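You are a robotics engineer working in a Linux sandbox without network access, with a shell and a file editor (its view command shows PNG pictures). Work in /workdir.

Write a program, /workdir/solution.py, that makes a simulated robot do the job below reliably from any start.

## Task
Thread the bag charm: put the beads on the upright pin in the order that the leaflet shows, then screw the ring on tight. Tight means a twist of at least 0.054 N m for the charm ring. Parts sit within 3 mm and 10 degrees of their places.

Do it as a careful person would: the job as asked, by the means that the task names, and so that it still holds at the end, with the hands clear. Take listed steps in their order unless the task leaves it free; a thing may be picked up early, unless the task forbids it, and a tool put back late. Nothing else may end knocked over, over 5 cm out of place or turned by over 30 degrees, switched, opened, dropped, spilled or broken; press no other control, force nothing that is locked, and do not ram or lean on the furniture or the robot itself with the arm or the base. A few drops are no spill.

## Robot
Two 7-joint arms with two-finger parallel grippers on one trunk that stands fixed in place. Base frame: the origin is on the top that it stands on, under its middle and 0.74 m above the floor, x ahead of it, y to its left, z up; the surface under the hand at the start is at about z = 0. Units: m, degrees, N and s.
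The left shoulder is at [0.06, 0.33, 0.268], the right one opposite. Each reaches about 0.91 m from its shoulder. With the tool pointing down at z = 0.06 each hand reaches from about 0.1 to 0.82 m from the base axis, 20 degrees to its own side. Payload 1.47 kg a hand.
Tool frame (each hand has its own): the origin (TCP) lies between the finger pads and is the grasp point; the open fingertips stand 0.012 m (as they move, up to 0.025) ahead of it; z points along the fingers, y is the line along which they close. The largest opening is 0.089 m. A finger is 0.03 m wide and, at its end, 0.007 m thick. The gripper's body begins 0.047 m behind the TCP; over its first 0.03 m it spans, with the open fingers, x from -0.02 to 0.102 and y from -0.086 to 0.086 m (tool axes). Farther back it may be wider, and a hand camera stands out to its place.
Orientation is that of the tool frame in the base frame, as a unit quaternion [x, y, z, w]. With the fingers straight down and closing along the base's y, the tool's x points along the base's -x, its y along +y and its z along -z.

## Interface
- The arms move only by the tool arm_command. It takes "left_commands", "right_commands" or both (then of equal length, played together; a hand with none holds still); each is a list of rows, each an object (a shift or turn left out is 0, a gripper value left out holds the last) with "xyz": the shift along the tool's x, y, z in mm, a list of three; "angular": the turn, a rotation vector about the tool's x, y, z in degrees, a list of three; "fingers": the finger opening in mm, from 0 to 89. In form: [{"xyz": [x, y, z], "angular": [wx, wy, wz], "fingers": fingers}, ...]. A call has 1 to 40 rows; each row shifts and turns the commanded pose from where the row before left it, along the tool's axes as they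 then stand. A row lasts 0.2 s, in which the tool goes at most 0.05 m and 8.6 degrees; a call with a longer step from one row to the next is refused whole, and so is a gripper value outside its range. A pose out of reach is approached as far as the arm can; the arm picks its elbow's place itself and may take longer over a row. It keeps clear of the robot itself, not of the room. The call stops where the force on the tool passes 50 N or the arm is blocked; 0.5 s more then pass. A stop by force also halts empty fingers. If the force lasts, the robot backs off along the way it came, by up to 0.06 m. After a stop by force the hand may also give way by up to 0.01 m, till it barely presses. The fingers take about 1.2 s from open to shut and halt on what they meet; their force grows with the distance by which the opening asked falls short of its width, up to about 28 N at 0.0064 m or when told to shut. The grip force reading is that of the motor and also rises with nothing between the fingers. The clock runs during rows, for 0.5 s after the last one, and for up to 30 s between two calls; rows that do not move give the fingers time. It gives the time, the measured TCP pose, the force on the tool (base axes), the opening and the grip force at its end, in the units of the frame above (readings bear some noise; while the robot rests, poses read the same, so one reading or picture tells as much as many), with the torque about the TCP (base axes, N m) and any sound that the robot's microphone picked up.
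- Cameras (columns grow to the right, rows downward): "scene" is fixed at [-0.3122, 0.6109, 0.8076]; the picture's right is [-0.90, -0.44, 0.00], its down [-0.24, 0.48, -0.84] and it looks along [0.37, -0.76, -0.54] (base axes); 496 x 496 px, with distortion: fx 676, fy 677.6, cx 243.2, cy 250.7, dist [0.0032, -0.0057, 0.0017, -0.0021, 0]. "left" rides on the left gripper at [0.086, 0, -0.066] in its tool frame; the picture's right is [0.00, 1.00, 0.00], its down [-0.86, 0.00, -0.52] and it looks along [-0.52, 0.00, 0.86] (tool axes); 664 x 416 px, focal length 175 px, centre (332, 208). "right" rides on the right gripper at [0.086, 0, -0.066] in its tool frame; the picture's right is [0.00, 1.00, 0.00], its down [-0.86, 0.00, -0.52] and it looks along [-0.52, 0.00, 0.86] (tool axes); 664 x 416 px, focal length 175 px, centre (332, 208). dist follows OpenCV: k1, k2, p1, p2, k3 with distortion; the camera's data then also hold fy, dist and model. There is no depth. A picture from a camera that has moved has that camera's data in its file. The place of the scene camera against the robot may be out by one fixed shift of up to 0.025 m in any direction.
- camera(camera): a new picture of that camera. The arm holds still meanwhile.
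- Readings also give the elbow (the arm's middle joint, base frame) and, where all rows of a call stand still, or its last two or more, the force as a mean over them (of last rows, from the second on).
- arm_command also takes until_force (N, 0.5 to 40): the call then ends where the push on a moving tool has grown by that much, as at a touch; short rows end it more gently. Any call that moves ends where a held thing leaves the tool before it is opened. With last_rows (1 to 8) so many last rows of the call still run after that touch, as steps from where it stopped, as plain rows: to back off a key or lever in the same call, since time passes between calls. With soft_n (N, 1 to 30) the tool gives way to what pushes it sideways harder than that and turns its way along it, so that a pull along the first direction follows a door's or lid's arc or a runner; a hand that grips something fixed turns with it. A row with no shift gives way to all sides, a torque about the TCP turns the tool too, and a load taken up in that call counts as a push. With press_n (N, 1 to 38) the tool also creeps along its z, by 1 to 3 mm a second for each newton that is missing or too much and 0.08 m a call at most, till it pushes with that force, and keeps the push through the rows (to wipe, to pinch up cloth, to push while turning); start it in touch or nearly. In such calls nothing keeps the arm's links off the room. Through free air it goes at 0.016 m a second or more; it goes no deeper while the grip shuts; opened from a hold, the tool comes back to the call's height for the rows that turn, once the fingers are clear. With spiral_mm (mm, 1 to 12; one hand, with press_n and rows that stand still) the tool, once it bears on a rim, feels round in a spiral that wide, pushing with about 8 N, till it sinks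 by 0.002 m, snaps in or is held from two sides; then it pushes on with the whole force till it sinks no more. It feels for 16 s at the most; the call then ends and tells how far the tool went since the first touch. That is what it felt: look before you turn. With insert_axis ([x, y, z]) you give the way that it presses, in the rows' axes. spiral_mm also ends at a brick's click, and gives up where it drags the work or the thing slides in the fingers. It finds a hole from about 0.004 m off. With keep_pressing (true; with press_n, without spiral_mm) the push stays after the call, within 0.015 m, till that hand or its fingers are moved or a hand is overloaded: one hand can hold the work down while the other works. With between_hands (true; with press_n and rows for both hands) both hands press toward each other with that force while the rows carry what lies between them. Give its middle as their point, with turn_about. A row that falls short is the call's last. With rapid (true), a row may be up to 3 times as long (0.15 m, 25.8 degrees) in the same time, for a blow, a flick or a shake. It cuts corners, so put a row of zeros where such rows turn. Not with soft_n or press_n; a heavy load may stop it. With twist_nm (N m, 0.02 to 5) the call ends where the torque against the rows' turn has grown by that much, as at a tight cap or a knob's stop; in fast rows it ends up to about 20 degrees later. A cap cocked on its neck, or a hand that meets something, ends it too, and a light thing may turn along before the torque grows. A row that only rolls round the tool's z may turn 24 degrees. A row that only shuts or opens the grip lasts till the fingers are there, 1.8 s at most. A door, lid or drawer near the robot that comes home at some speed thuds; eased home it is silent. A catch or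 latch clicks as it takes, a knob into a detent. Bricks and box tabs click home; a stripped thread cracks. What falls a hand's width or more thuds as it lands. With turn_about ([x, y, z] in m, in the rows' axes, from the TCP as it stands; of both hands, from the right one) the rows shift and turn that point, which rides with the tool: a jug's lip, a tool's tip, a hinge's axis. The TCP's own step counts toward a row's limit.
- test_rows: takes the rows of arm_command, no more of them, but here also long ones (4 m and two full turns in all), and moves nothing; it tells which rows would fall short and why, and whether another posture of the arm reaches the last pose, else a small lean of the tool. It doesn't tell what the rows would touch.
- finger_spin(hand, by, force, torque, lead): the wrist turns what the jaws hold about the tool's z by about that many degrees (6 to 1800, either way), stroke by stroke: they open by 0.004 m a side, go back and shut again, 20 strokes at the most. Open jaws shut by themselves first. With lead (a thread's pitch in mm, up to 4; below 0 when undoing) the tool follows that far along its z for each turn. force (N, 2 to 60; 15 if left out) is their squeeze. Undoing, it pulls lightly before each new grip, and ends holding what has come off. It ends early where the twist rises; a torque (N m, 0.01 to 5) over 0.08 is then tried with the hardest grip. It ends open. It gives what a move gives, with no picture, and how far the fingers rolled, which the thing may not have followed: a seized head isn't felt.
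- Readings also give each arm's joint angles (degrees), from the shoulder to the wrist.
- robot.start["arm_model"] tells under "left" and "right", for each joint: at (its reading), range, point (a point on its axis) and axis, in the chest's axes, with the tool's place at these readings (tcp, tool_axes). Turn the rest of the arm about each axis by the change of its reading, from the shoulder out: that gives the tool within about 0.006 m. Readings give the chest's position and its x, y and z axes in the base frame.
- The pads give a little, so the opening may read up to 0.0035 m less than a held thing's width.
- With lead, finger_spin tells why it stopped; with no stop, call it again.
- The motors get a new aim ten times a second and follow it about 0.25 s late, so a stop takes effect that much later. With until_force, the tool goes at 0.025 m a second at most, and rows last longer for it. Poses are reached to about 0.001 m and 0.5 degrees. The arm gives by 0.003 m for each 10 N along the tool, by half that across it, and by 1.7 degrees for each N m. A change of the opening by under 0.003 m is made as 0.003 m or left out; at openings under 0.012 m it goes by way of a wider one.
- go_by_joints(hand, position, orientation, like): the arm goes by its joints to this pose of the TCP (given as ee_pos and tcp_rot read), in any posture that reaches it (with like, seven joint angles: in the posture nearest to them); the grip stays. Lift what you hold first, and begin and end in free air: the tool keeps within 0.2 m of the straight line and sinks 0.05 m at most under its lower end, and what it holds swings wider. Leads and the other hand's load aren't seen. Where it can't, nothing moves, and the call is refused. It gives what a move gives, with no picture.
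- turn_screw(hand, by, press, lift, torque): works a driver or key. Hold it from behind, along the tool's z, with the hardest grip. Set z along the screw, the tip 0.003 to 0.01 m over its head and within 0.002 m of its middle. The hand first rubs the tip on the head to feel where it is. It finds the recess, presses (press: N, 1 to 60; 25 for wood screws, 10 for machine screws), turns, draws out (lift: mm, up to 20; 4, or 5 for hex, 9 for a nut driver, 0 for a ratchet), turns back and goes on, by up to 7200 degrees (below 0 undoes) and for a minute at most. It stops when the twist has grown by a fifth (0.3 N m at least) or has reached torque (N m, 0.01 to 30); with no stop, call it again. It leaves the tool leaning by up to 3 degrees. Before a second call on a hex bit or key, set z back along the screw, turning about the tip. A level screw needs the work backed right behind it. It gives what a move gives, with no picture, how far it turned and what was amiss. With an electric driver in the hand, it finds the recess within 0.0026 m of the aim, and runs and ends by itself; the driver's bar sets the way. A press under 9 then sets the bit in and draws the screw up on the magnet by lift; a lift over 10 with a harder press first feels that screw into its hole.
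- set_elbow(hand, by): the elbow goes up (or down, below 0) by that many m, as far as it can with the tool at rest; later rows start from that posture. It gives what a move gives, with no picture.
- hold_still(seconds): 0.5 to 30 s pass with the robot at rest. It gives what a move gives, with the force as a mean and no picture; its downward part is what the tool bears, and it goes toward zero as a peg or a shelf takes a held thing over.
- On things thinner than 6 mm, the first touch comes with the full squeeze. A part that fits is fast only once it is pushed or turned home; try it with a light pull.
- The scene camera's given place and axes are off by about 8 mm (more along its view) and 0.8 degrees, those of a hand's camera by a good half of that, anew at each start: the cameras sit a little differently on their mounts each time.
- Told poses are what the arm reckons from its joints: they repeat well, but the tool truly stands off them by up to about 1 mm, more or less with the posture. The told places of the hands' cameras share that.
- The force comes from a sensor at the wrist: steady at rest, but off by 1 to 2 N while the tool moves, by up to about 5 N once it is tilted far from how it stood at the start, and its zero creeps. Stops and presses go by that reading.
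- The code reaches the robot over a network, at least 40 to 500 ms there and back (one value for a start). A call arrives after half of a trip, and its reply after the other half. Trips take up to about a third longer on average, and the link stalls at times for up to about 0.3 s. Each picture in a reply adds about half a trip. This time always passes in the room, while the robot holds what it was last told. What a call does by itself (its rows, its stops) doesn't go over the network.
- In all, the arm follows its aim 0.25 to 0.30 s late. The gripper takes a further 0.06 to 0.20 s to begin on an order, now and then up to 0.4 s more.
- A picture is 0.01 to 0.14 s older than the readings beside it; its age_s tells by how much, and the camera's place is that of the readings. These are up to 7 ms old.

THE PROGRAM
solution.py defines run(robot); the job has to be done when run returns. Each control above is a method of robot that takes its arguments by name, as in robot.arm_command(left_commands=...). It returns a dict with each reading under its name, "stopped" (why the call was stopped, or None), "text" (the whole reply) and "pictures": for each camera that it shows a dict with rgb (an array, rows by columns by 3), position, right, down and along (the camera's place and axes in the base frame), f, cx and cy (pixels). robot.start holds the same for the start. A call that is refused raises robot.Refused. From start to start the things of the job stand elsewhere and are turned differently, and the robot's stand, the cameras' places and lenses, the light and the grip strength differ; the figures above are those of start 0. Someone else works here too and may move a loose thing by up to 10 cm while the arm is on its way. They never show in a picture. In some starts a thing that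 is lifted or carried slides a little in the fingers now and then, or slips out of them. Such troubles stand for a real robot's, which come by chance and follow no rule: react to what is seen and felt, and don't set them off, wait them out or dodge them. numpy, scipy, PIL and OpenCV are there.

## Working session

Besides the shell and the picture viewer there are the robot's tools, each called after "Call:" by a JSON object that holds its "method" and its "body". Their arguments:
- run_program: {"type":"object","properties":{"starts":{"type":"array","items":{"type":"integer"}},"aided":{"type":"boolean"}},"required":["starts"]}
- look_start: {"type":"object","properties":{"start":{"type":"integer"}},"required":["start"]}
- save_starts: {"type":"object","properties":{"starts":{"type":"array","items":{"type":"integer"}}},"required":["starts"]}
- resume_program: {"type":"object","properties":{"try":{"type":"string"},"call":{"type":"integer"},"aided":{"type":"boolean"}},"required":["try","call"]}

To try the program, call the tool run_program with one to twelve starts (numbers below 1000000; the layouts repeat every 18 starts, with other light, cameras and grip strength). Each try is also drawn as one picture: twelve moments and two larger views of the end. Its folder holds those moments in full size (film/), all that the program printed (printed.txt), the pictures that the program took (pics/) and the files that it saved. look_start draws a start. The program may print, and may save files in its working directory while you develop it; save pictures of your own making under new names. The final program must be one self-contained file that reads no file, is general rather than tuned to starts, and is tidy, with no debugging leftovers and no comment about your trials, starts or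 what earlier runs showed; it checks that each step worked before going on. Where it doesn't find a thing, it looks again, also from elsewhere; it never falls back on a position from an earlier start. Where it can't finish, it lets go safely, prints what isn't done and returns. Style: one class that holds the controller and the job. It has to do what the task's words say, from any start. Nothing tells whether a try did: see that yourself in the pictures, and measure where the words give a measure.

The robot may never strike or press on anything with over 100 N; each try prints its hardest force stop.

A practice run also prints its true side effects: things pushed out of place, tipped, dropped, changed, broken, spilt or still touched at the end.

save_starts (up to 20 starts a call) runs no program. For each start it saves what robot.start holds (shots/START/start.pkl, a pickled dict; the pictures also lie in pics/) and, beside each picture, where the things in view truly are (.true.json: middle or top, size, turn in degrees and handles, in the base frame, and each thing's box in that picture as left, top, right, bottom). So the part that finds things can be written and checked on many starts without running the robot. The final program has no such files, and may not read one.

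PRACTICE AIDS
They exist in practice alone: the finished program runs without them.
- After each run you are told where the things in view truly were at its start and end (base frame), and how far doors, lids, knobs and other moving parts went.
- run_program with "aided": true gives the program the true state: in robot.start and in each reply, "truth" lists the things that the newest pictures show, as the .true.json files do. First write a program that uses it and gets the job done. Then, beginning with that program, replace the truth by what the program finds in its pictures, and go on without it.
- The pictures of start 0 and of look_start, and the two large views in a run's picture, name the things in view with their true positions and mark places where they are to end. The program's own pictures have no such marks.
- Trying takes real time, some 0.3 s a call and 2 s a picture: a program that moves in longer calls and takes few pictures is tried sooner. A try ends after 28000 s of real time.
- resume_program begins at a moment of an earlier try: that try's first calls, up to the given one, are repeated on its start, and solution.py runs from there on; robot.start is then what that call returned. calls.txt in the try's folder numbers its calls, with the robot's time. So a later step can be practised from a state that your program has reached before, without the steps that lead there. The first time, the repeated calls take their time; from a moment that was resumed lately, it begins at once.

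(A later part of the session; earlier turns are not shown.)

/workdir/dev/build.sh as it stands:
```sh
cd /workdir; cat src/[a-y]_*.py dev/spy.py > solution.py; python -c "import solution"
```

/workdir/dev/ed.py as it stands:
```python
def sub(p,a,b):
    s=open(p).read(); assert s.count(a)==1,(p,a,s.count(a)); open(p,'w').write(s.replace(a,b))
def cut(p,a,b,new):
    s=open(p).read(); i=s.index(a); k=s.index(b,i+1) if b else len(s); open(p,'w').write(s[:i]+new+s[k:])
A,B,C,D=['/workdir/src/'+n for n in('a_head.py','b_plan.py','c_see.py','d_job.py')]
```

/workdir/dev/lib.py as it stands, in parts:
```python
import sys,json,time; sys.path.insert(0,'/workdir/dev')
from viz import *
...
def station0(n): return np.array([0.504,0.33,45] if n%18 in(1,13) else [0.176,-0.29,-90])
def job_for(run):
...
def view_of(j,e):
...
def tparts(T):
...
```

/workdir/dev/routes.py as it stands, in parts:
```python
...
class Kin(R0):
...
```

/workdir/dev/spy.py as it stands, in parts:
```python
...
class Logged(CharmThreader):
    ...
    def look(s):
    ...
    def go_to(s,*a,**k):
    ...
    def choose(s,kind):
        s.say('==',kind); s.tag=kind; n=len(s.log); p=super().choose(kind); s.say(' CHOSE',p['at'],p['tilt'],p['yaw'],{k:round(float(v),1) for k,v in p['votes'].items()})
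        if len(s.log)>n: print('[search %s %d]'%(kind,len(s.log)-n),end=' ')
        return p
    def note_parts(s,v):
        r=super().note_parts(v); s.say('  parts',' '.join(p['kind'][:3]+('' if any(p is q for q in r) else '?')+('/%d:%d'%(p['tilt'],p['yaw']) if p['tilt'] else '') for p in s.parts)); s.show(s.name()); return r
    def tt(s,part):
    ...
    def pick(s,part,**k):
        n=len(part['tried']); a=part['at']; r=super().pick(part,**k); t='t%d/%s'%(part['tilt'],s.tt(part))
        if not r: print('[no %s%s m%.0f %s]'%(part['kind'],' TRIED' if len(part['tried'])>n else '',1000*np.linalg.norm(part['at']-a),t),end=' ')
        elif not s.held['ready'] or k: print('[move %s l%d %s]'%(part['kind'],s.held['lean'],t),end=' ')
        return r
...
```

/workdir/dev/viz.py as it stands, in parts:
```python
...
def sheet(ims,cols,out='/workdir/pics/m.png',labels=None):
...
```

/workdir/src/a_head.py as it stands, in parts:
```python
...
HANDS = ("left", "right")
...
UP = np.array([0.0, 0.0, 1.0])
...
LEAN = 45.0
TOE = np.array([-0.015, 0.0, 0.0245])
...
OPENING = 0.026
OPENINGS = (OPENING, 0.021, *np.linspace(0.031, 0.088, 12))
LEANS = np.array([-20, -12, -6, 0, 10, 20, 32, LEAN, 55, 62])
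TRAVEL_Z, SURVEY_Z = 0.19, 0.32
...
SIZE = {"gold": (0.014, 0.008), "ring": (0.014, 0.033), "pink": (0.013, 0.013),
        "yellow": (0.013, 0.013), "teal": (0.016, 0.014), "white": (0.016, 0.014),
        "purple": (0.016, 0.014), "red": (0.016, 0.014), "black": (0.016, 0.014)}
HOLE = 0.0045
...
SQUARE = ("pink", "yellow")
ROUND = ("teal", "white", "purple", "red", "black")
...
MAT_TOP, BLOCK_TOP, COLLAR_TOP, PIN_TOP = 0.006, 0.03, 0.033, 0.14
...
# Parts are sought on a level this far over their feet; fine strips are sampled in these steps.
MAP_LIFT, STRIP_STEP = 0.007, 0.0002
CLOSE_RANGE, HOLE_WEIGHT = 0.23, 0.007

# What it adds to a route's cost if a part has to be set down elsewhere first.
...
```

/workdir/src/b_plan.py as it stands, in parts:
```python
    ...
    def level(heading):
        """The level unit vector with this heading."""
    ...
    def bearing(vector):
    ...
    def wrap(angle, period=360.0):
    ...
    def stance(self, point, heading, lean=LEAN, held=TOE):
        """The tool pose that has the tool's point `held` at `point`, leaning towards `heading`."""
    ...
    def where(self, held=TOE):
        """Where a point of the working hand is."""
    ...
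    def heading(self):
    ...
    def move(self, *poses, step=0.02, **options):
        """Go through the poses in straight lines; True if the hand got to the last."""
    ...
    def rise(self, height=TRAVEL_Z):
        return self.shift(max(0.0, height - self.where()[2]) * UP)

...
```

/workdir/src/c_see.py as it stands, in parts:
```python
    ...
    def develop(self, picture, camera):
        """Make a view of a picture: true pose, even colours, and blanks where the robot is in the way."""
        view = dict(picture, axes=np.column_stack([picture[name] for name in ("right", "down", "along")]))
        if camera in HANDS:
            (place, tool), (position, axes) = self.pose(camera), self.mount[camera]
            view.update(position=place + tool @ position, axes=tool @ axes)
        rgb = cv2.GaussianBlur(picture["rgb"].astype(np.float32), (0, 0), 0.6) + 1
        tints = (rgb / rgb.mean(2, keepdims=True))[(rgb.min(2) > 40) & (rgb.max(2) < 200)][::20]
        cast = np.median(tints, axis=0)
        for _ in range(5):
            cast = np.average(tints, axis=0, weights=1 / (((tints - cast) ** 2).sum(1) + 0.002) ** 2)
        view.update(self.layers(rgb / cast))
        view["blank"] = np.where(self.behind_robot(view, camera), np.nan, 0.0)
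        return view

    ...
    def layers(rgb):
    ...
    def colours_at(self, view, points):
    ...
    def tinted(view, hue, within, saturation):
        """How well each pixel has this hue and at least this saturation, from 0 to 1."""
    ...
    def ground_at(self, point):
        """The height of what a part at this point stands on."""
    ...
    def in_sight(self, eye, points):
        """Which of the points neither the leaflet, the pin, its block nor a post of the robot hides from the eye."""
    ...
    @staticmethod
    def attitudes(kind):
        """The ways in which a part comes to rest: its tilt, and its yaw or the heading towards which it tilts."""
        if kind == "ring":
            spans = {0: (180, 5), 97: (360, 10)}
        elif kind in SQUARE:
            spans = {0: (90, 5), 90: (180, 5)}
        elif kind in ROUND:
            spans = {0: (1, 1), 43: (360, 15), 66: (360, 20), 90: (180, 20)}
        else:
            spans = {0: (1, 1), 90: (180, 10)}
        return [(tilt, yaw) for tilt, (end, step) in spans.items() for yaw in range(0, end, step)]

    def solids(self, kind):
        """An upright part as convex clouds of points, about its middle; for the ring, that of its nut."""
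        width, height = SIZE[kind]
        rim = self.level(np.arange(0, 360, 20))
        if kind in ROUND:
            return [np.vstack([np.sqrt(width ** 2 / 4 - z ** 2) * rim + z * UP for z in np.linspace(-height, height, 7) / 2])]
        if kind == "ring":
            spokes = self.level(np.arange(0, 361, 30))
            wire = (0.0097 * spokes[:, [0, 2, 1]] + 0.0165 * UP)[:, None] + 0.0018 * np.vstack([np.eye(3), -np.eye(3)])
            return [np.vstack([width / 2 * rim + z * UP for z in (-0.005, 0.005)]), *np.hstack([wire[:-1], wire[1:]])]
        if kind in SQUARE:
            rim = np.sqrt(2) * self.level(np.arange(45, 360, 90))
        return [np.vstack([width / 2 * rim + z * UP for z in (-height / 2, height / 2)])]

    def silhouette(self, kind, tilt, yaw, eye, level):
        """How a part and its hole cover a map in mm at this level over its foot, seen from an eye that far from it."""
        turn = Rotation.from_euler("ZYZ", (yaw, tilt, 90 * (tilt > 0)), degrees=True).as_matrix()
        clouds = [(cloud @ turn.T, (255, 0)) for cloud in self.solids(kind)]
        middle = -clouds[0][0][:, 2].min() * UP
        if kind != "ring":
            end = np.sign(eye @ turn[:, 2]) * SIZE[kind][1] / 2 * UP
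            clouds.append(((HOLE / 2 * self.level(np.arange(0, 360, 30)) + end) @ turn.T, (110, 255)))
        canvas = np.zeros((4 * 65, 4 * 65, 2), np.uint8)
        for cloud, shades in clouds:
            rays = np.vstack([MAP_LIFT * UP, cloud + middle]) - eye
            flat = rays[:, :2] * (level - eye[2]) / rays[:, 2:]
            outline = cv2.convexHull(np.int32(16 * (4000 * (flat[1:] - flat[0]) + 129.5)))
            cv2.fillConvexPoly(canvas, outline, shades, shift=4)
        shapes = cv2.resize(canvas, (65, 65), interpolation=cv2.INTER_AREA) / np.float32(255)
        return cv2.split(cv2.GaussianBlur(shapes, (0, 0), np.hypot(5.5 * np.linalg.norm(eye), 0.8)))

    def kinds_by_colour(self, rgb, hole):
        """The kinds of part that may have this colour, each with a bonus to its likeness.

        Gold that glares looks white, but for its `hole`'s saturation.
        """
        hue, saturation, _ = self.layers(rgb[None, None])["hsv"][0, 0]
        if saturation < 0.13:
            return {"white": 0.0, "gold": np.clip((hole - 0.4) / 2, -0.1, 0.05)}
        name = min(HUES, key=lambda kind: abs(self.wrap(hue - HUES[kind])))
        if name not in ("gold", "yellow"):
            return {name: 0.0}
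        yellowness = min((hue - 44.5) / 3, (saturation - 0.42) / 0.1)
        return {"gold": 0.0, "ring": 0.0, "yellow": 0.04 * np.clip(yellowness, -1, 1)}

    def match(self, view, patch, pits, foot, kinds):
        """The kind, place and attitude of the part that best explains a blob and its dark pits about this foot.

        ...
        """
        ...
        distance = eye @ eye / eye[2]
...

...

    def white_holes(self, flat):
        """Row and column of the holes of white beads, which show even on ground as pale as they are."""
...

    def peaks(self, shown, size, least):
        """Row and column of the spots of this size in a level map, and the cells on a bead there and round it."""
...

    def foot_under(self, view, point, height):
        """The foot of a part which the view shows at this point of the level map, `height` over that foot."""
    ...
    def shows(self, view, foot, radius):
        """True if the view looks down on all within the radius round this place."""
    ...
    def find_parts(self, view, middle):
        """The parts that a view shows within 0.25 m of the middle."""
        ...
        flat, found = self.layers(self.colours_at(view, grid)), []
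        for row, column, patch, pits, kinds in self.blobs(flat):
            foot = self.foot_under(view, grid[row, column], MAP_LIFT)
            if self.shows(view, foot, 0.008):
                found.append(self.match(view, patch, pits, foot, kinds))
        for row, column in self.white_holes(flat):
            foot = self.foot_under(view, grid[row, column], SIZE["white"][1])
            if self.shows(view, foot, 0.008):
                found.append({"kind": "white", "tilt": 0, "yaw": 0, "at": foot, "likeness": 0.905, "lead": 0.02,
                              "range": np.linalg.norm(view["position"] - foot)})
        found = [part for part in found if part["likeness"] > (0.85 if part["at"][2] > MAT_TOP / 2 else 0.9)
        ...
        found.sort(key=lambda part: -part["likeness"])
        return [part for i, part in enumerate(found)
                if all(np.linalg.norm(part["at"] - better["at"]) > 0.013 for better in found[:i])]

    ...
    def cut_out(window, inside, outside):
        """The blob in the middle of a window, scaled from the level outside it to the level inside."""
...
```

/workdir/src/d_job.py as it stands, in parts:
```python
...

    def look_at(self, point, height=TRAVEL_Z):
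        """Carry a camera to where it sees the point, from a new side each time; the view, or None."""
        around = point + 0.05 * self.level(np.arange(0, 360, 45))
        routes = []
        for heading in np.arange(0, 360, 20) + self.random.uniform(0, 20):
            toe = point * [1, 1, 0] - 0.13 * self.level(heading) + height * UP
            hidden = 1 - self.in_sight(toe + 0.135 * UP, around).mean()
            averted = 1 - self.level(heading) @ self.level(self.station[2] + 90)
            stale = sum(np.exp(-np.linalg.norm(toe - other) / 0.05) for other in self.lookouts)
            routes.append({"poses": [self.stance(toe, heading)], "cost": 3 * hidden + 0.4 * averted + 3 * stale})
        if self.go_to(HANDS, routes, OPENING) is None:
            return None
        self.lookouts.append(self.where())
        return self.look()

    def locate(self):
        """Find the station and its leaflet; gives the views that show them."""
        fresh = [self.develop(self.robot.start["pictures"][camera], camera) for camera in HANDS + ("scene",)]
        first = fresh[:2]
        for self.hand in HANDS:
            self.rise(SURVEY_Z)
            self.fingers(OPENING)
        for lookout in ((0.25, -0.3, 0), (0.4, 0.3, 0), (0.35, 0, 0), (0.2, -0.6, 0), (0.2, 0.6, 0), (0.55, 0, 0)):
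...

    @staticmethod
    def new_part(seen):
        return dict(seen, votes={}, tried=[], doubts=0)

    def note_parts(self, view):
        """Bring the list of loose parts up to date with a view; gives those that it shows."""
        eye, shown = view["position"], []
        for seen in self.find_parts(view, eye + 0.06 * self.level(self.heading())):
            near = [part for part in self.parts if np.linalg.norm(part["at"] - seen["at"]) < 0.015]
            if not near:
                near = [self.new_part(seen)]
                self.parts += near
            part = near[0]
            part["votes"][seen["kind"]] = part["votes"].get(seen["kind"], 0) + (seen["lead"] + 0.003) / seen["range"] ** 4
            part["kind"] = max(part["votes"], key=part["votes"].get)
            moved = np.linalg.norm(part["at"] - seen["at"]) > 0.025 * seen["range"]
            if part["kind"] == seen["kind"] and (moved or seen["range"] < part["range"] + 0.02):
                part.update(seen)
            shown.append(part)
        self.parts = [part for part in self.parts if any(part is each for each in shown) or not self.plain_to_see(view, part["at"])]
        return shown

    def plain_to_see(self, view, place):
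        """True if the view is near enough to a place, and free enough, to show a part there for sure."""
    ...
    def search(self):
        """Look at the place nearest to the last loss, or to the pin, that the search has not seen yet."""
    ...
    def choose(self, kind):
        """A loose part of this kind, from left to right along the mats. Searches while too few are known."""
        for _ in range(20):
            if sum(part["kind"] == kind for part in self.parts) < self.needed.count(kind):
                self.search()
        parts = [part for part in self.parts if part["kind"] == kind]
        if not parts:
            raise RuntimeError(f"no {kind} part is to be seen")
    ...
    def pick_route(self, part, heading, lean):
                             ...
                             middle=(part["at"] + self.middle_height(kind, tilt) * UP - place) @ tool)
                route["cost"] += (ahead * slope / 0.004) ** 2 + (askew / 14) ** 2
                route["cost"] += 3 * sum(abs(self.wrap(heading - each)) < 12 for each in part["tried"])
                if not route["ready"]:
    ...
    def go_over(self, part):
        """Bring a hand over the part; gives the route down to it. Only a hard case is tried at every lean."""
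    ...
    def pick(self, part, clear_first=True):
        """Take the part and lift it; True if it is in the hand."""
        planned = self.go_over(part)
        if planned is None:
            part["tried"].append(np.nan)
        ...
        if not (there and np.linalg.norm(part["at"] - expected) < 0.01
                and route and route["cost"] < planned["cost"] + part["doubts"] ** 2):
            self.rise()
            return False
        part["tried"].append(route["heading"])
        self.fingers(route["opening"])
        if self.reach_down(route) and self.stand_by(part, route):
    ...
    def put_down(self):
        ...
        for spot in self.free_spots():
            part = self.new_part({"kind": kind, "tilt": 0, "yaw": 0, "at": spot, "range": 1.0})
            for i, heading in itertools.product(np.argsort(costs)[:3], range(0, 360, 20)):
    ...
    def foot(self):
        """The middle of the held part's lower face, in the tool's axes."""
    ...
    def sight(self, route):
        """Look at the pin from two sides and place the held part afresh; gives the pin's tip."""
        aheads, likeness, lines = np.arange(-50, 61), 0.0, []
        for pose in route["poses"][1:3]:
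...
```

View /workdir/pics/m.png

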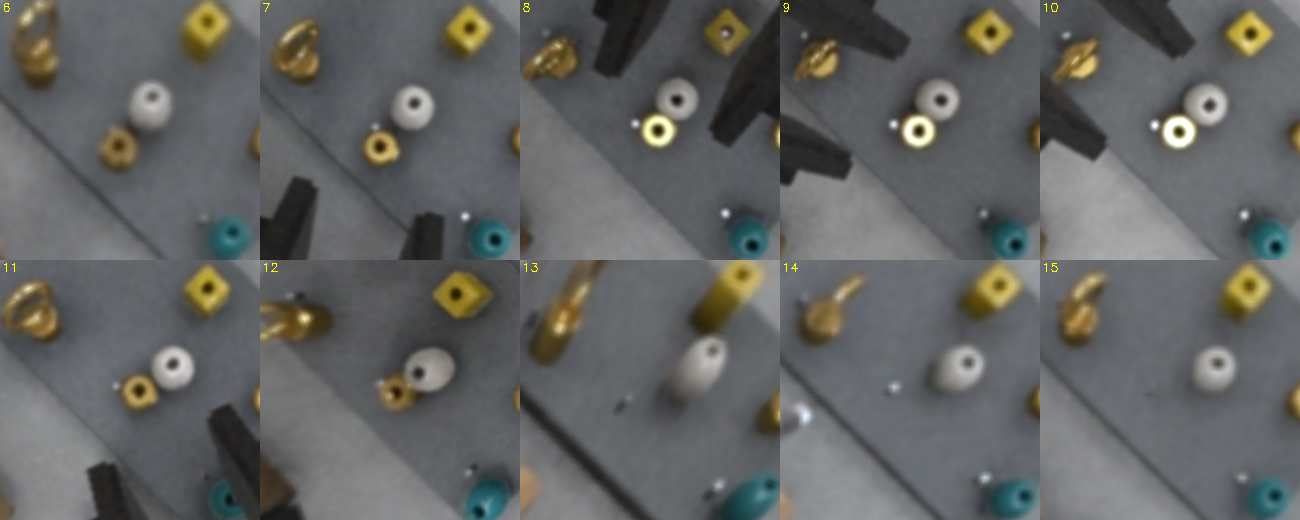

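```bash
cd /workdir && cat > /tmp/e5.py <<'EOF'
exec(open('dev/ed.py').read())
sub(A,"CLOSE_RANGE, HOLE_WEIGHT = 0.23, 0.007\n","\n# An upright bead's hole is sure to show within the first range, and a tilt can be told within the second.\nCLOSE_RANGE, FAIR_RANGE = 0.22, 0.3\n")
cut(C,"    def attitudes(","    def solids",'''    def attitudes(kind):
        """The ways to rest that a part's outline tells apart: tilt, and yaw or the heading towards which it tilts."""
        spans = {"ring": [(0, 180), (104, 360)], "gold": [(0, 1), (90, 180)]}.get(kind, [(0, 90 if kind in SQUARE else 1)])
        return [(tilt, yaw) for tilt, end in spans for yaw in range(0, end, 10 if tilt else 5)]

''')
cut(C,"    def silhouette(","    def kinds_by_colour",'''    def silhouette(self, kind, tilt, yaw, eye, level):
        """How a part covers a map in mm at this level over its foot, seen from an eye that far from the foot."""
        turn = Rotation.from_euler("ZYZ", (yaw, tilt, 90 * (tilt > 0)), degrees=True).as_matrix()
        clouds = [(cloud @ turn.T, 255) for cloud in self.solids(kind)]
        middle = -clouds[0][0][:, 2].min() * UP
        if kind != "ring":
            end = np.sign(eye @ turn[:, 2]) * SIZE[kind][1] / 2 * UP
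            clouds.append(((HOLE / 2 * self.level(np.arange(0, 360, 30)) + end) @ turn.T, 80))
        canvas = np.zeros((4 * 65, 4 * 65), np.uint8)
        for cloud, shade in clouds:
            rays = np.vstack([MAP_LIFT * UP, cloud + middle]) - eye
            flat = rays[:, :2] * (level - eye[2]) / rays[:, 2:]
            outline = cv2.convexHull(np.int32(16 * (4000 * (flat[1:] - flat[0]) + 129.5)))
            cv2.fillConvexPoly(canvas, outline, shade, shift=4)
        shape = cv2.resize(canvas, (65, 65), interpolation=cv2.INTER_AREA) / np.float32(255)
        return cv2.GaussianBlur(shape, (0, 0), np.hypot(5.5 * np.linalg.norm(eye), 0.8))

''')
cut(C,"    def match(","    def white_holes",'''    def match(self, view, patch, foot, kinds):
        """The kind, place and attitude of the part that best explains a patch of a level map about this foot."""
        eye, found = view["position"] - foot, []
        for kind, bonus in kinds.items():
            for tilt, yaw in self.attitudes(kind):
                shape = self.silhouette(kind, tilt, yaw, eye, MAT_TOP + MAP_LIFT - foot[2])
                overlap = cv2.matchTemplate(patch, shape, cv2.TM_CCORR) / np.linalg.norm(shape) / np.linalg.norm(patch)
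                row, column = np.add(np.unravel_index(overlap[1:-1, 1:-1].argmax(), overlap[2:, 2:].shape), 1)
                near = overlap[row - 1:row + 2, column - 1:column + 2]
                nudge = [(c - a) / max(2 * (2 * b - a - c), 1e-4) for a, b, c in (near[1], near[:, 1])]
                shift = np.clip(nudge, -1, 1) + [column, row] - len(overlap) // 2
                found.append({"kind": kind, "tilt": tilt, "yaw": yaw, "at": foot + np.r_[shift, 0] / 1000,
                              "likeness": near[1, 1] + bonus - 0.03 * (tilt > 0)})
        best = max(found, key=lambda part: part["likeness"])
        rival = max([part["likeness"] for part in found if part["kind"] != best["kind"]], default=0.0)
        return dict(best, lead=min(best["likeness"] - rival, 0.03))

    def hole_axis(self, view, part):
        """The direction from a bead's middle to the darkest pit on it, and how deep that looks."""
        radius = SIZE[part["kind"]][1] / 2
        middle, steps = part["at"] + radius * UP, np.mgrid[-24:25, -24:25, :1].T[0] / 2000
        facing = Rotation.align_vectors([view["position"] - middle], [UP])[0].as_matrix()
        light = ndimage.grey_opening(self.layers(self.colours_at(view, middle + steps @ facing.T))["light"], 7)
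        xx, yy, xy = (ndimage.gaussian_filter(light, 2.6, order=order) for order in ((0, 2), (2, 0), (1, 1)))
        pits = 2 * (xx + yy - np.hypot(xx - yy, 2 * xy)) * (np.linalg.norm(steps, axis=2) < radius)
        step = steps.reshape(-1, 3)[pits.argmax()]
        return facing @ (step + np.sqrt(abs(radius ** 2 - step @ step)) * UP) / radius, pits.max()

    def judge(self, view, part):
        """Add to a part its range, longer in a slanting view, a bead's tilt by its hole, and whether the tilt is sure."""
        eye, (axis, depth) = view["position"] - part["at"], self.hole_axis(view, part)
        part["range"] = eye @ eye / eye[2]
        outlined = part["kind"] in ("ring", "gold")
        part["sure"] = part["range"] < FAIR_RANGE and (outlined or depth > 0.05)
        part["dbg"] = axis, depth
        if outlined:
            return part
        if not part["sure"]:
            return dict(part, tilt=90 * (part["range"] < CLOSE_RANGE and (depth < 0.03 or axis[2] < 0.88)))
        if part["kind"] in SQUARE and axis[2] < 0.6:
            return dict(part, tilt=90, yaw=self.bearing(axis) + self.wrap(part["yaw"] - self.bearing(axis), 90))
        if part["kind"] in ROUND and axis[2] < 0.88:
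            return dict(part, tilt=np.clip(np.degrees(np.arccos(axis[2])), 43, 90), yaw=self.bearing(axis))
        return part

    def blobs(self, flat):
        """The bead-sized blobs in a level map: row, column, the blob cut out, and the kinds that it may be."""
        light, saturation = flat["light"], flat["hsv"][..., 1]
        pale, dark = light - 3 * np.maximum(saturation - 0.12, 0), -light - saturation
        maps = [(light, 0.08, 90), (pale, 0.15, 75), (dark, 0.2, 90)]
        maps += [(self.tinted(flat, hue, within, 0.12) * np.sqrt(np.ptp(flat["rgb"], axis=2) / 60), 0.25, 55)
                 for hue, within in ((48, 22), (186, 25), (266, 25), (346, 20))]
        for shown, least, closed in maps:
            for row, column, inner, outer in self.peaks(shown, 4, least / 2):
                inside, outside = np.percentile(shown[inner], 30), np.percentile(shown[outer], closed)
                if inside - outside > least:
                    hole = saturation[row - 3:row + 4, column - 3:column + 4].max()
                    kinds = {"black": 0.0} if shown is dark else self.kinds_by_colour(np.median(flat["rgb"][inner], 0), hole)
                    yield row, column, self.cut_out(shown[row - 40:row + 41, column - 40:column + 41], inside, outside), kinds

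''')
sub(C,"for row, column, patch, pits, kinds in self.blobs(flat):","for row, column, patch, kinds in self.blobs(flat):")
sub(C,"self.match(view, patch, pits, foot, kinds)","self.match(view, patch, foot, kinds)")
sub(C,'''"likeness": 0.905, "lead": 0.02,
                              "range": np.linalg.norm(view["position"] - foot)})''','''"likeness": 0.905, "lead": 0.02})''')
sub(C,'''        return [part for i, part in enumerate(found)
                if all(np.linalg.norm(part["at"] - better["at"]) > 0.013 for better in found[:i])]''',
'''        return [self.judge(view, part) for i, part in enumerate(found)
                if all(np.linalg.norm(part["at"] - better["at"]) > 0.011 for better in found[:i])]''')
sub(A,"20, 32, LEAN, 55, 62])","20, 32, LEAN, 53, 60, 66])")
cut(D,"    def look_at(","    def locate",'''    def look_at(self, point, height=TRAVEL_Z):
        """Carry a camera to where it sees the point, from a new side each time; the view, or None."""
        around = point + min(0.05, height / 4) * self.level(np.arange(0, 360, 45))
        routes = []
        for side in np.arange(0, 360, 20) + self.random.uniform(0, 20):
            toe = point * [1, 1, 0] - 0.13 * self.level(side) + height * UP
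            hidden = 1 - self.in_sight(toe + 0.135 * UP, around).mean()
            averted = 1 - self.level(side) @ self.level(self.station[2] + 90)
            stale = sum(np.exp(-np.linalg.norm(toe - other) / 0.05) for other in self.lookouts)
            routes += [{"poses": [self.stance(np.r_[toe[:2], z], side + turn) for z in (max(height, TRAVEL_Z), height)],
                        "cost": 3 * hidden + 0.4 * averted + 3 * stale + abs(turn) / 120}
                       for turn in ((0, 80, -80) if height < TRAVEL_Z else (0,))]
        route = self.go_to(HANDS, routes, OPENING)
        if route is None:
            return None
        self.move(route["poses"][1], step=0.01)
        self.lookouts.append(self.where())
        view = self.look()
        self.rise()
        return view

''')
cut(D,"    def note_parts(","    def plain_to_see",'''    def note_parts(self, view):
        """Bring the list of loose parts up to date with a view; gives those that it shows."""
        shown, rest = [], self.parts
        for seen in self.find_parts(view, view["position"] + 0.06 * self.level(self.heading())):
            apart = [np.linalg.norm(part["at"] - seen["at"]) + 0.006 * (part["kind"] != seen["kind"]) for part in rest]
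            part = rest.pop(np.argmin(apart)) if min(apart, default=1) < 0.016 else self.new_part(seen)
            part["votes"][seen["kind"]] += (seen["lead"] + 0.003) / seen["range"] ** 4
            part["kind"] = max(SIZE, key=part["votes"].get)
            moved = np.linalg.norm(part["at"] - seen["at"]) > 0.025 * seen["range"]
            if part["tilt"] and not (moved or seen["sure"]):
                seen.update({key: part[key] for key in ("tilt", "yaw", "sure")})
            better = seen["range"] < part["range"] + 0.02 or part["tilt"] and seen["range"] < FAIR_RANGE
            if part["kind"] == seen["kind"] and (moved or better):
                part.update(seen)
            shown.append(part)
        self.parts = shown + [part for part in rest if not self.plain_to_see(view, part["at"])]
        return shown

''')
sub(D,"return dict(seen, votes={}, tried=[], doubts=0)","return dict(seen, votes=dict.fromkeys(SIZE, 0.0), tried=[], doubts=0)")
sub(D,'''"at": spot, "range": 1.0})''','''"at": spot, "range": 1.0, "sure": False})''')
sub(D,'''        planned = self.go_over(part)
''','''        for _ in range(5):
            if part["tilt"] and not part["sure"]:
                self.note_parts(self.look_at(part["at"] + MAP_LIFT * UP, part["at"][2] + 0.025) or self.look())
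        planned = self.go_over(part)
''')
sub(D,'''        part["tried"].append(route["heading"])
''','''        part.update(tried=part["tried"] + [route["heading"]], sure=False)
''')
sub(D,"(ahead * slope / 0.004) ** 2","(ahead * slope / 0.003) ** 2")
sub(B,'''        return self.shift(max(0.0, height - self.where()[2]) * UP)''','''        if self.where()[2] < height - 0.003:
            self.shift((height - self.where()[2]) * UP)''')
sub('dev/spy.py',"for k,v in p['votes'].items()}","for k,v in p['votes'].items() if v}")
sub('dev/spy.py',"t='t%d/%s'%(part['tilt'],s.tt(part))","t='t%d/%s'%(part['tilt'],s.tt(part))+(' x%d'%(len(s.log)-m-1) if len(s.log)>m+1 else '')")
sub('dev/spy.py',"n=len(part['tried']); a=part['at'];","n=len(part['tried']); m=len(s.log); a=part['at'];")
EOF
python /tmp/e5.py; cat > dev/evalparts.py <<'EOF'
import sys; sys.path.insert(0,'/workdir/dev')
from lib import *
from collections import defaultdict,Counter
from multiprocessing import Pool
def one(run):
    j,L=job_for(run); j.station=station0(j.n); out=[]; bad=[]
    j.leaflet=L[-1].get('leaflet',None); done=set()
    for i,e in enumerate(L[:140]):
        if e['tag'].split()[0] not in('look_at','pick') or not e['truth']: continue
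        v=view_of(j,e); j.stack_top=e.get('stack',0.13); T=[p for p in tparts(e['truth']) if 0<p['at'][2]<0.045 and np.linalg.norm((p['at']-j.pin)[:2])>0.01]
        key=(tuple(np.round(v['position']*50)),str(sorted(str(p['at']) for p in T)))
        if key in done: continue
        done.add(key)
        P=j.find_parts(v,v['position']+0.06*j.level(j.heading())); h=j.heading()
        def cut(c,lab):
            g=c*[1,1,0]+0.013*UP+np.stack(np.meshgrid(*[np.arange(-22,22,0.44)/1000]*2,[0]),-1)[:,:,0]; bad.append((np.nan_to_num(j.colours_at(v,g))*1.3,lab))
        for p in P:
            q=min(T,key=lambda q:np.linalg.norm((q['at']-p['at'])[:2]),default=None); d=np.linalg.norm((p['at']-q['at'])[:2])*1000 if q else 99
            if d>(16 if q and q['kind']=='ring' and q['tilt']>10 else 9): out.append(('FP',p['kind'],p['range'])); cut(p['at'],'FP %s %.2f'%(p['kind'][:3],p['range'])) if p['range']<0.42 else 0; continue
            q['hit']=1
            if q['kind']!=p['kind']: out.append(('X',q['kind']+'>'+p['kind'],p['range'])); cut(p['at'],'%s>%s %.2f'%(q['kind'][:2],p['kind'][:2],p['range'])); continue
            if q['kind']=='black': continue
            tq=min(q['tilt'],180-q['tilt']) if q['kind']!='ring' else q['tilt']; ax,dep=j.hole_axis(v,p); th=np.degrees(np.arccos(np.clip(ax[2],-1,1)))
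            if tq>10:
                out.append(('lying',q['kind'],p['range'],tq,p['tilt'],p['sure'],th,dep))
                if p['range']<0.3 and (p['sure'] and abs(p['tilt']-tq)>15): cut(p['at'],'L%d>%d %d %.2f'%(tq,p['tilt'],p['yaw'],dep))
                continue
            if p['tilt']: out.append(('T',p['kind'],p['range'])); cut(p['at'],'T%d %.3f %.2f'%(th,dep,p['range']))
            out.append(('ok',p['kind'],p['range'],p['likeness'],d,th,dep,p['lead']))
        for q in T:
            if 'hit' not in q and j.plain_to_see(v,np.r_[q['at'][:2],j.ground_at(q['at'])]):
                d=v['position']-q['at']; out.append(('miss',q['kind'],d@d/d[2])); cut(q['at'],'miss %s %.2f'%(q['kind'][:3],d@d/d[2]))
    return out,bad
R=Pool(2).map(one,sys.argv[1:],1); out=sum((r[0] for r in R),[]); bad=sum((r[1] for r in R),[])
for lo,hi in((0,0.22),(0.22,0.3),(0.3,0.45),(0.45,2)):
    o=[x for x in out if lo<x[2]<=hi]; print('range',hi,dict(Counter(x[0]+' '+x[1] for x in o if x[0] not in('ok','lying'))))
    if hi<0.4:
      for k in SIZE:
        a=np.array([x[3:] for x in o if x[0]=='ok' and x[1]==k])
        if len(a): print('  %-6s n%3d like %.2f/%.2f err %.1f/%.1f tilt %d/%d depth %.3f/%.3f lead %.3f'%(k,len(a),a[:,0].min(),np.median(a[:,0]),np.median(a[:,1]),a[:,1].max(),np.median(a[:,2]),a[:,2].max(),a[:,3].min(),np.median(a[:,3]),a[:,4].min()))
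      print('  lying',dict(Counter('%s%d>%d%s'%(x[1][:2],x[3],round(x[4]/5)*5,'' if x[5] else '?') for x in o if x[0]=='lying')))
if bad: sheet([b[0] for b in bad[:65]],13,labels=[b[1] for b in bad])
EOF
export OMP_NUM_THREADS=1 OPENBLAS_NUM_THREADS=1; time python dev/evalparts.py 022_start1 022_start14 020_start7 020_start11 020_start14 020_start2 020_start4 020_start6 019_start13 019_start3
```

```text
range 0.22 {'miss black': 3, 'X ring>gold': 1, 'miss white': 5, 'FP ring': 1}
  gold   n 57 like 0.89/0.98 err 0.9/2.3 tilt 6/15 depth 0.126/0.211 lead 0.022
  ring   n 25 like 0.98/0.99 err 0.5/1.5 tilt 22/72 depth 0.019/0.036 lead 0.030
  pink   n 18 like 0.96/0.98 err 0.8/2.2 tilt 6/12 depth 0.053/0.216 lead 0.030
  yellow n 28 like 1.02/1.02 err 0.7/2.5 tilt 7/14 depth 0.037/0.183 lead 0.030
  teal   n 19 like 0.98/0.98 err 1.0/2.2 tilt 2/6 depth 0.118/0.175 lead 0.030
  white  n 64 like 0.91/0.98 err 0.9/2.6 tilt 7/17 depth 0.080/0.180 lead 0.011
  purple n 36 like 0.98/0.99 err 1.0/1.8 tilt 3/8 depth 0.105/0.184 lead 0.030
  red    n 35 like 0.99/0.99 err 0.9/1.9 tilt 4/14 depth 0.044/0.217 lead 0.030
  lying {'pu90>90?': 4, 'pu67>90?': 8, 'pu67>65': 1, 'pu43>45': 1, 'ri104>105': 2, 'te43>45': 1, 're67>90?': 9, 're90>90?': 4, 'wh43>90?': 2, 're90>90': 1, 'wh64>90?': 2, 'wh43>45': 2, 'wh64>85': 1, 'wh90>90?': 6, 'go90>90': 3}
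range 0.3 {'miss white': 4}
  gold   n 16 like 0.98/0.98 err 0.6/2.2 tilt 7/14 depth 0.087/0.153 lead 0.030
  ring   n 33 like 0.93/0.98 err 0.8/2.6 tilt 54/106 depth 0.020/0.035 lead 0.024
  pink   n  8 like 0.96/0.97 err 0.8/2.0 tilt 10/14 depth 0.108/0.146 lead 0.030
  yellow n 19 like 1.01/1.02 err 0.6/2.8 tilt 8/11 depth 0.078/0.142 lead 0.030
  teal   n  3 like 0.98/0.99 err 1.3/3.1 tilt 2/12 depth 0.095/0.185 lead 0.030
  white  n 36 like 0.90/0.96 err 0.7/3.1 tilt 13/25 depth 0.037/0.100 lead 0.013
  purple n 26 like 0.98/0.99 err 0.9/1.9 tilt 4/9 depth 0.093/0.178 lead 0.030
  red    n 30 like 0.98/0.99 err 1.4/2.7 tilt 4/7 depth 0.097/0.156 lead 0.030
  lying {'pu90>0?': 1, 'pu67>0?': 2, 'ri104>105': 4, 're90>90': 3, 're67>0?': 1, 'go90>90': 2, 'wh64>0?': 1, 'wh90>0?': 2}
range 0.45 {'FP white': 6, 'FP black': 3, 'FP yellow': 1}
range 2 {'X yellow>gold': 3, 'FP gold': 10, 'FP white': 5, 'FP black': 2, 'X ring>gold': 2, 'FP yellow': 1, 'X gold>white': 1}
real	1m49.089s
user	3m27.559s
sys	0m0.809s
```

View /workdir/pics/m.png

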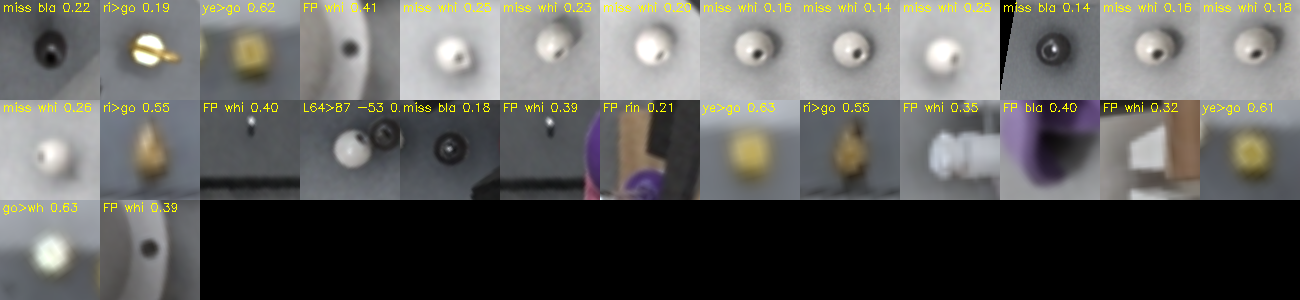

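```bash
cd /workdir && cat > /tmp/e6.py <<'EOF'
exec(open('dev/ed.py').read())
cut(C,"    def white_holes(","    def peaks",'''    def white_rounds(self, flat):
        """Row, column and clearness of the outlines of white beads, which show even on ground as pale as they are."""
        light = flat["light"]
        slope = sum(unit * ndimage.gaussian_filter(light, 1, order=order) for unit, order in ((1, (0, 1)), (1j, (1, 0))))
        edges = slope ** 2 / (abs(slope) ** 2 + 0.012 ** 2)
        cells = np.add.outer(1j * np.arange(-11, 12), np.arange(-11, 12))
        band = np.exp(-(abs(cells) - 8.2) ** 2)
        rim = band / band.sum() * np.exp(2j * np.angle(cells))
        roundness = cv2.filter2D(edges.real, -1, rim.real) + cv2.filter2D(edges.imag, -1, rim.imag)
        for row, column, inner, outer in self.peaks(roundness, 0.6):
            if (np.median(flat["hsv"][inner][:, 1]) < 0.11 and np.median(light[inner]) > np.median(light[outer]) - 0.05):
                yield row, column, roundness[row, column]

''')
cut(C,"    def peaks(","    def foot_under",'''    def peaks(self, spot, least):
        """Row and column of the peaks of a level map, and the cells on a bead there and round it."""
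        tops, circle = (spot == ndimage.maximum_filter(spot, 15)) & (spot > least), self.level(np.arange(0, 360, 18))
        for cell in np.argwhere(tops[40:-40, 40:-40]) + 40:
            yield *cell, *(tuple(np.rint(cell + radius * circle[:, :2]).astype(int).T) for radius in (4.7, 12))

''')
sub(C,'''            for row, column, inner, outer in self.peaks(shown, 4, least / 2):''','''            spot = cv2.GaussianBlur(shown, (0, 0), 4) - cv2.GaussianBlur(shown, (0, 0), 8)
            for row, column, inner, outer in self.peaks(spot, least / 2):''')
cut(C,"        for row, column in self.white_holes(flat):","    @staticmethod\n    def cut_out",'''        for row, column, clearness in self.white_rounds(flat):
            foot = self.foot_under(view, grid[row, column], MAP_LIFT)
            if self.shows(view, foot, 0.008):
                found.append({"kind": "white", "tilt": 0, "yaw": 0, "at": foot, "likeness": 0.87 + clearness / 15, "lead": 0.01, "cl": clearness})
        found = [self.judge(view, part) for part in found if np.linalg.norm((part["at"] - self.pin)[:2]) > 0.011]
        found = [part for part in found if part["likeness"] > (0.85 if part["at"][2] > MAT_TOP / 2 else 0.9)]
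        found.sort(key=lambda part: -part["likeness"])
        return [part for i, part in enumerate(found)
                if all(np.linalg.norm(part["at"] - better["at"]) > 0.011 for better in found[:i])]

''')
sub(C,'''        part["dbg"] = axis, depth
        if outlined:
''','''        if part["kind"] == "gold" and part["sure"] and not part["tilt"] and (depth < 0.05 or axis[2] < 0.8):
            part["likeness"] -= 0.06
        if outlined:
''')
EOF
python /tmp/e6.py; sed -i "s/cut(p\['at'\],'FP %s %.2f'%(p\['kind'\]\[:3\],p\['range'\]))/cut(p['at'],'FP%s %.2f %.2f'%(p['kind'][:2],p['range'],p.get('cl',0)))/; s/cut(p\['at'\],'%s>%s %.2f'%(q\['kind'\]\[:2\],p\['kind'\]\[:2\],p\['range'\]))/cut(p['at'],'%s>%s %.2f %.1f'%(q['kind'][:2],p['kind'][:2],p['range'],p.get('cl',0)))/" dev/evalparts.py; sed -i "s/            if q\['kind'\]=='black': continue/            if q['kind']=='black': continue\n            if 'cl' in p: cut(p['at'],'ok %.2f %.1f'%(p['cl'],d))/" dev/evalparts.py
export OMP_NUM_THREADS=1 OPENBLAS_NUM_THREADS=1; time python dev/evalparts.py 022_start1 022_start14 020_start7 020_start11 020_start14 020_start2 020_start4 020_start6 019_start13 019_start3 | grep -v "^  [yptr]"
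```

```text
range 0.22 {'miss black': 3, 'FP white': 2, 'X ring>gold': 1, 'FP ring': 1, 'X gold>white': 1}
  gold   n 56 like 0.94/0.98 err 0.9/2.3 tilt 6/15 depth 0.126/0.211 lead 0.027
  white  n 65 like 0.93/0.98 err 0.9/2.6 tilt 7/17 depth 0.080/0.185 lead 0.010
  lying {'pu90>90?': 4, 'pu67>90?': 8, 'pu67>65': 1, 'pu43>45': 1, 'ri104>105': 2, 'te43>45': 1, 're67>90?': 9, 'wh43>90?': 3, 're90>90?': 4, 'wh43>50': 1, 'wh43>45': 3, 'wh43>55': 2, 're90>90': 1, 'wh64>90?': 2, 'wh64>65': 1, 'wh90>90?': 6, 'go90>90': 3}
range 0.3 {'T white': 1}
  gold   n 16 like 0.98/0.98 err 0.6/2.2 tilt 7/14 depth 0.087/0.153 lead 0.030
  white  n 38 like 0.92/0.96 err 0.8/6.9 tilt 13/30 depth 0.037/0.095 lead 0.010
  lying {'pu90>0?': 1, 'pu67>0?': 2, 'ri104>105': 4, 'wh43>0?': 5, 're90>90': 3, 're67>0?': 1, 'go90>90': 2, 'wh64>0?': 1, 'wh90>0?': 2}
range 0.45 {'FP black': 3, 'FP white': 5, 'FP yellow': 1}
range 2 {'X yellow>gold': 3, 'FP gold': 10, 'FP white': 5, 'FP black': 2, 'X ring>gold': 2, 'FP yellow': 1, 'X gold>white': 1}
real	1m44.753s
user	3m18.093s
sys	0m0.714s
```

View /workdir/pics/m.png

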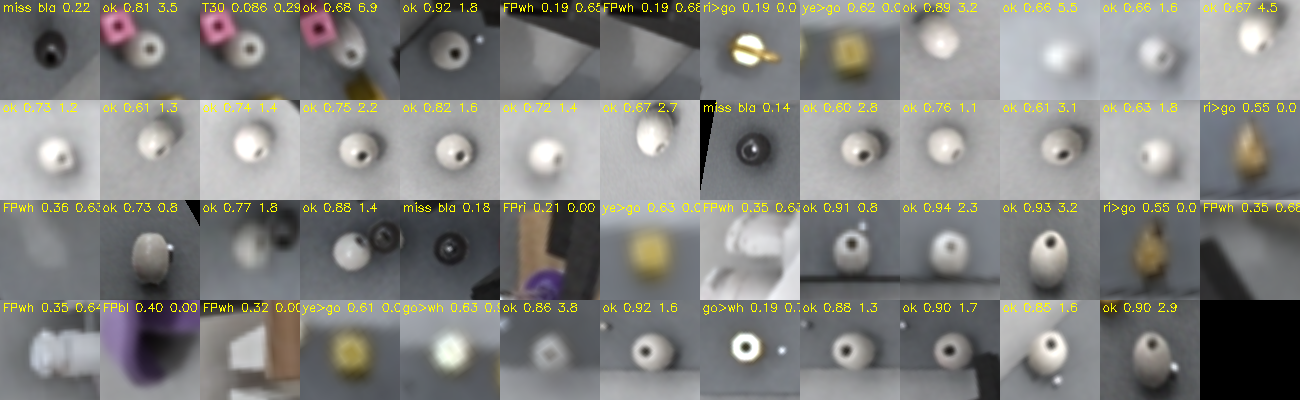

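```bash
cd /workdir && cat > /tmp/e7.py <<'EOF'
exec(open('dev/ed.py').read())
sub(C,'''            if (np.median(flat["hsv"][inner][:, 1]) < 0.11 and np.median(light[inner]) > np.median(light[outer]) - 0.05):''',
'''            if (np.median(saturation[inner]) < 0.11 and saturation[row - 1:row + 2, column - 1:column + 2].mean() < 0.3
                    and np.median(light[inner]) > np.median(light[outer]) - 0.05):''')
sub(C,'''        light = flat["light"]
        slope =''','''        light, saturation = flat["light"], flat["hsv"][..., 1]
        slope =''')
sub(C,'''            if self.shows(view, foot, 0.008):
                found.append({"kind": "white"''','''            if (clearness > 0.72 or foot[2] < MAT_TOP / 2) and self.shows(view, foot, 0.008):
                found.append({"kind": "white"''')
sub(D,'''        for _ in range(20):
            if sum(part["kind"] == kind for part in self.parts) < self.needed.count(kind):
                self.search()
        parts = [part for part in self.parts if part["kind"] == kind]
''','''        for looks in itertools.count():
            parts = [part for part in self.parts if part["kind"] == kind]
            if sum(len(part["tried"]) < 3 for part in parts) >= self.needed.count(kind) or looks >= (3 if parts else 25):
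                break
            self.search()
''')
EOF
python /tmp/e7.py; cat > /tmp/v2.py <<'EOF'
exec(open('dev/lib.py').read())
j,L=job_for('022_start1'); j.station=station0(j.n); j.leaflet=L[-1]['leaflet']
J=j.judge
for i,e in enumerate(L):
    T=[t for t in tparts(e['truth']) if t['kind']=='ring' and t['tilt']<10 and t['at'][2]<0.04]
    if not T or e['tag'].split()[0]!='pick' or i<30: continue
    v=view_of(j,e); j.stack_top=e['stack']
    if np.linalg.norm(v['position']-T[0]['at'])>0.19: continue
    def judge(v,p):
        r=J(v,p)
        if np.linalg.norm((p['at']-T[0]['at'])[:2])<0.012: print(i,r['kind'],round(r['likeness'],3),round(r['lead'],3),*j.hole_axis(v,r))
        return r
    j.judge=judge; j.find_parts(v,v['position'])
EOF
python /tmp/v2.py; cat > /tmp/v3.py <<'EOF'
__name__='x'
exec(open('dev/routes.py').read())
j,L=job_for('022_start14'); e=[e for e in L if e['tag']=='look_at white'][3]
j.robot=Kin(14); j.now.update(e['now']); j.hand=e['hand']; j.station=e['station']; j.leaflet=e['leaflet']; j.stack_top=e['stack']
j.parts=[j.new_part(dict(kind=t['kind'],yaw=t['yaw'],tilt=0,at=np.r_[t['at'][:2],j.ground_at(t['at'])])) for t in tparts(e['truth']) if t['at'][2]<0.03]
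print([(p['kind'],p['at']) for p in j.parts])
EOF
python /tmp/v3.py; grep -A3 "== white" runs/022_start14/trace.txt | sed -n 1,22p | cut -c1-150
```

```text
46 ring 0.975 0.03 [0.697 0.061 0.714] 0.038356367
49 ring 0.987 0.03 [-0.334 -0.333  0.882] 0.024540372
55 ring 0.992 0.03 [ 0.138 -0.067  0.988] 0.034106318
56 gold 0.947 0.03 [-0.092 -0.072  0.993] 0.00043831766
58 gold 0.807 0.027 [-0.31  -0.492  0.813] 0.00530532
58 ring 0.978 0.03 [0.083 0.188 0.979] 0.035539463
[('gold', array([ 0.2  , -0.156,  0.006])), ('pink', array([ 0.205, -0.45 ,  0.006])), ('purple', array([ 0.097, -0.188,  0.006])), ('white', array([ 0.155, -0.083,  0.   ])), ('red', array([ 0.201, -0.197,  0.006])), ('gold', array([ 0.126, -0.446,  0.006])), ('ring', array([ 0.19 , -0.384,  0.006])), ('yellow', array([ 0.156, -0.44 ,  0.006])), ('black', array([ 0.156, -0.19 ,  0.006]))]
== white
 CHOSE [ 0.1761 -0.1325  0.006 ] 0 0 {'white': 80.6}
 plans left [(0.46, [45, -18, 13, 147, 67, 44, -105], 2)]
 plans right [(0.73, [16, -31, -5, 153, 32, 89, -137], 2)]
--
== white
 CHOSE [ 0.1298 -0.1535  0.006 ] 0 0 {'white': 86.6}
 plans left [(0.36, [48, -13, 16, 142, 65, 47, -107], 2)]
 plans right [(0.61, [54, -35, -32, 152, 17, 89, -133], 3)]
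--
== white
 CHOSE [ 0.1171 -0.323   0.    ] 0 0 {'white': 4.3}
GO left None 0.0s
GO left None 0.0s
--
== white
 CHOSE [ 0.1171 -0.323   0.    ] 0 0 {'white': 4.3}
GO right None 0.0s
GO right None 0.0s
--
== white
 CHOSE [ 0.1171 -0.323   0.    ] 0 0 {'white': 4.3}
```

```bash
cd /workdir && cat > /tmp/e8.py <<'EOF'
exec(open('dev/ed.py').read())
sub(C,'''        maps = [(light, 0.08, 90), (pale, 0.15, 75), (dark, 0.2, 90)]
        maps += [(self.tinted(flat, hue, within, 0.12) * np.sqrt(np.ptp(flat["rgb"], axis=2) / 60), 0.25, 55)
                 for hue, within in ((48, 22), (186, 25), (266, 25), (346, 20))]
''','''        gold, *tints = (self.tinted(flat, hue, within, 0.12) * np.sqrt(np.ptp(flat["rgb"], axis=2) / 60)
                        for hue, within in ((48, 22), (186, 25), (266, 25), (346, 20)))
        gold = np.where(flat["rgb"].min(2) > GLARE, ndimage.grey_closing(gold, 9), gold)
        maps = [(light, 0.08, 90), (pale, 0.15, 75), (dark, 0.2, 90)] + [(tint, 0.25, 55) for tint in [gold] + tints]
''')
sub(A,"MAP_LIFT, STRIP_STEP = 0.007, 0.0002\n","MAP_LIFT, STRIP_STEP = 0.007, 0.0002\nGLARE = 200\n")
sub(C,'''part["likeness"] -= 0.06''','''part["likeness"] -= 0.1''')
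sub(D,'''            stale = sum(np.exp(-np.linalg.norm(toe - other) / 0.05) for other in self.lookouts)
''','''            stale = self.staleness(toe, 0.05)
''')
sub(D,'''    def look_at(self''','''    def staleness(self, place, reach):
        """How often a hand has already looked from about this place."""
        return sum(np.exp(-np.linalg.norm(place - other) / reach) for other in self.lookouts)

    def look_at(self''')
sub(D,'''                route["cost"] += 3 * sum(abs''','''                route["cost"] += self.staleness(route["poses"][1][0] + tool @ TOE, 0.015)
                route["cost"] += 3 * sum(abs''')
sub(D,'''part["doubts"] ** 2):
            self.rise()''','''part["doubts"] ** 2):
            self.lookouts.append(self.where())
            self.rise()''')
EOF
python /tmp/e8.py; python /tmp/v2.py;  sed -i "/if 'cl' in p: cut/d" dev/evalparts.py; export OMP_NUM_THREADS=1 OPENBLAS_NUM_THREADS=1; time python dev/evalparts.py 022_start1 022_start14 020_start7 020_start11 020_start14 020_start2 020_start4 020_start6 019_start13 019_start3 | grep -v "^  [pt]\|lying"
```

```text
46 ring 0.975 0.03 [0.697 0.061 0.714] 0.038356367
49 ring 0.987 0.03 [-0.334 -0.333  0.882] 0.024540372
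55 ring 0.992 0.03 [ 0.138 -0.067  0.988] 0.034106318
56 gold 0.947 0.03 [-0.092 -0.072  0.993] 0.00043831766
56 gold 0.831 0.03 [-3.802 -3.273  3.136] -0.0
58 gold 0.767 0.027 [-0.31  -0.492  0.813] 0.00530532
58 ring 0.984 0.03 [0.083 0.188 0.979] 0.035693392
range 0.22 {'miss black': 3, 'FP white': 2, 'X ring>gold': 1, 'FP ring': 1}
  gold   n 57 like 0.89/0.98 err 0.9/2.2 tilt 6/15 depth 0.126/0.211 lead 0.022
  ring   n 25 like 0.98/0.99 err 0.5/1.5 tilt 22/72 depth 0.019/0.036 lead 0.030
  yellow n 28 like 1.02/1.02 err 0.7/2.5 tilt 7/14 depth 0.037/0.183 lead 0.030
  white  n 65 like 0.93/0.98 err 0.9/2.6 tilt 7/17 depth 0.080/0.185 lead 0.010
  red    n 35 like 0.99/0.99 err 0.9/1.9 tilt 4/14 depth 0.044/0.217 lead 0.030
range 0.3 {'T white': 1}
  gold   n 16 like 0.98/0.98 err 0.6/2.2 tilt 7/14 depth 0.087/0.153 lead 0.030
  ring   n 33 like 0.93/0.98 err 0.8/2.6 tilt 54/106 depth 0.020/0.035 lead 0.024
  yellow n 19 like 1.01/1.02 err 0.6/2.8 tilt 8/11 depth 0.078/0.142 lead 0.030
  white  n 37 like 0.92/0.96 err 0.8/3.5 tilt 13/30 depth 0.037/0.099 lead 0.010
  red    n 30 like 0.98/0.99 err 1.4/2.7 tilt 4/7 depth 0.097/0.156 lead 0.030
range 0.45 {'FP black': 3, 'FP white': 5, 'FP yellow': 1}
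range 2 {'X yellow>gold': 3, 'FP gold': 10, 'FP white': 5, 'FP black': 2, 'X ring>gold': 2, 'FP yellow': 1, 'X gold>white': 1}
real	1m50.731s
user	3m27.558s
sys	0m0.602s
```

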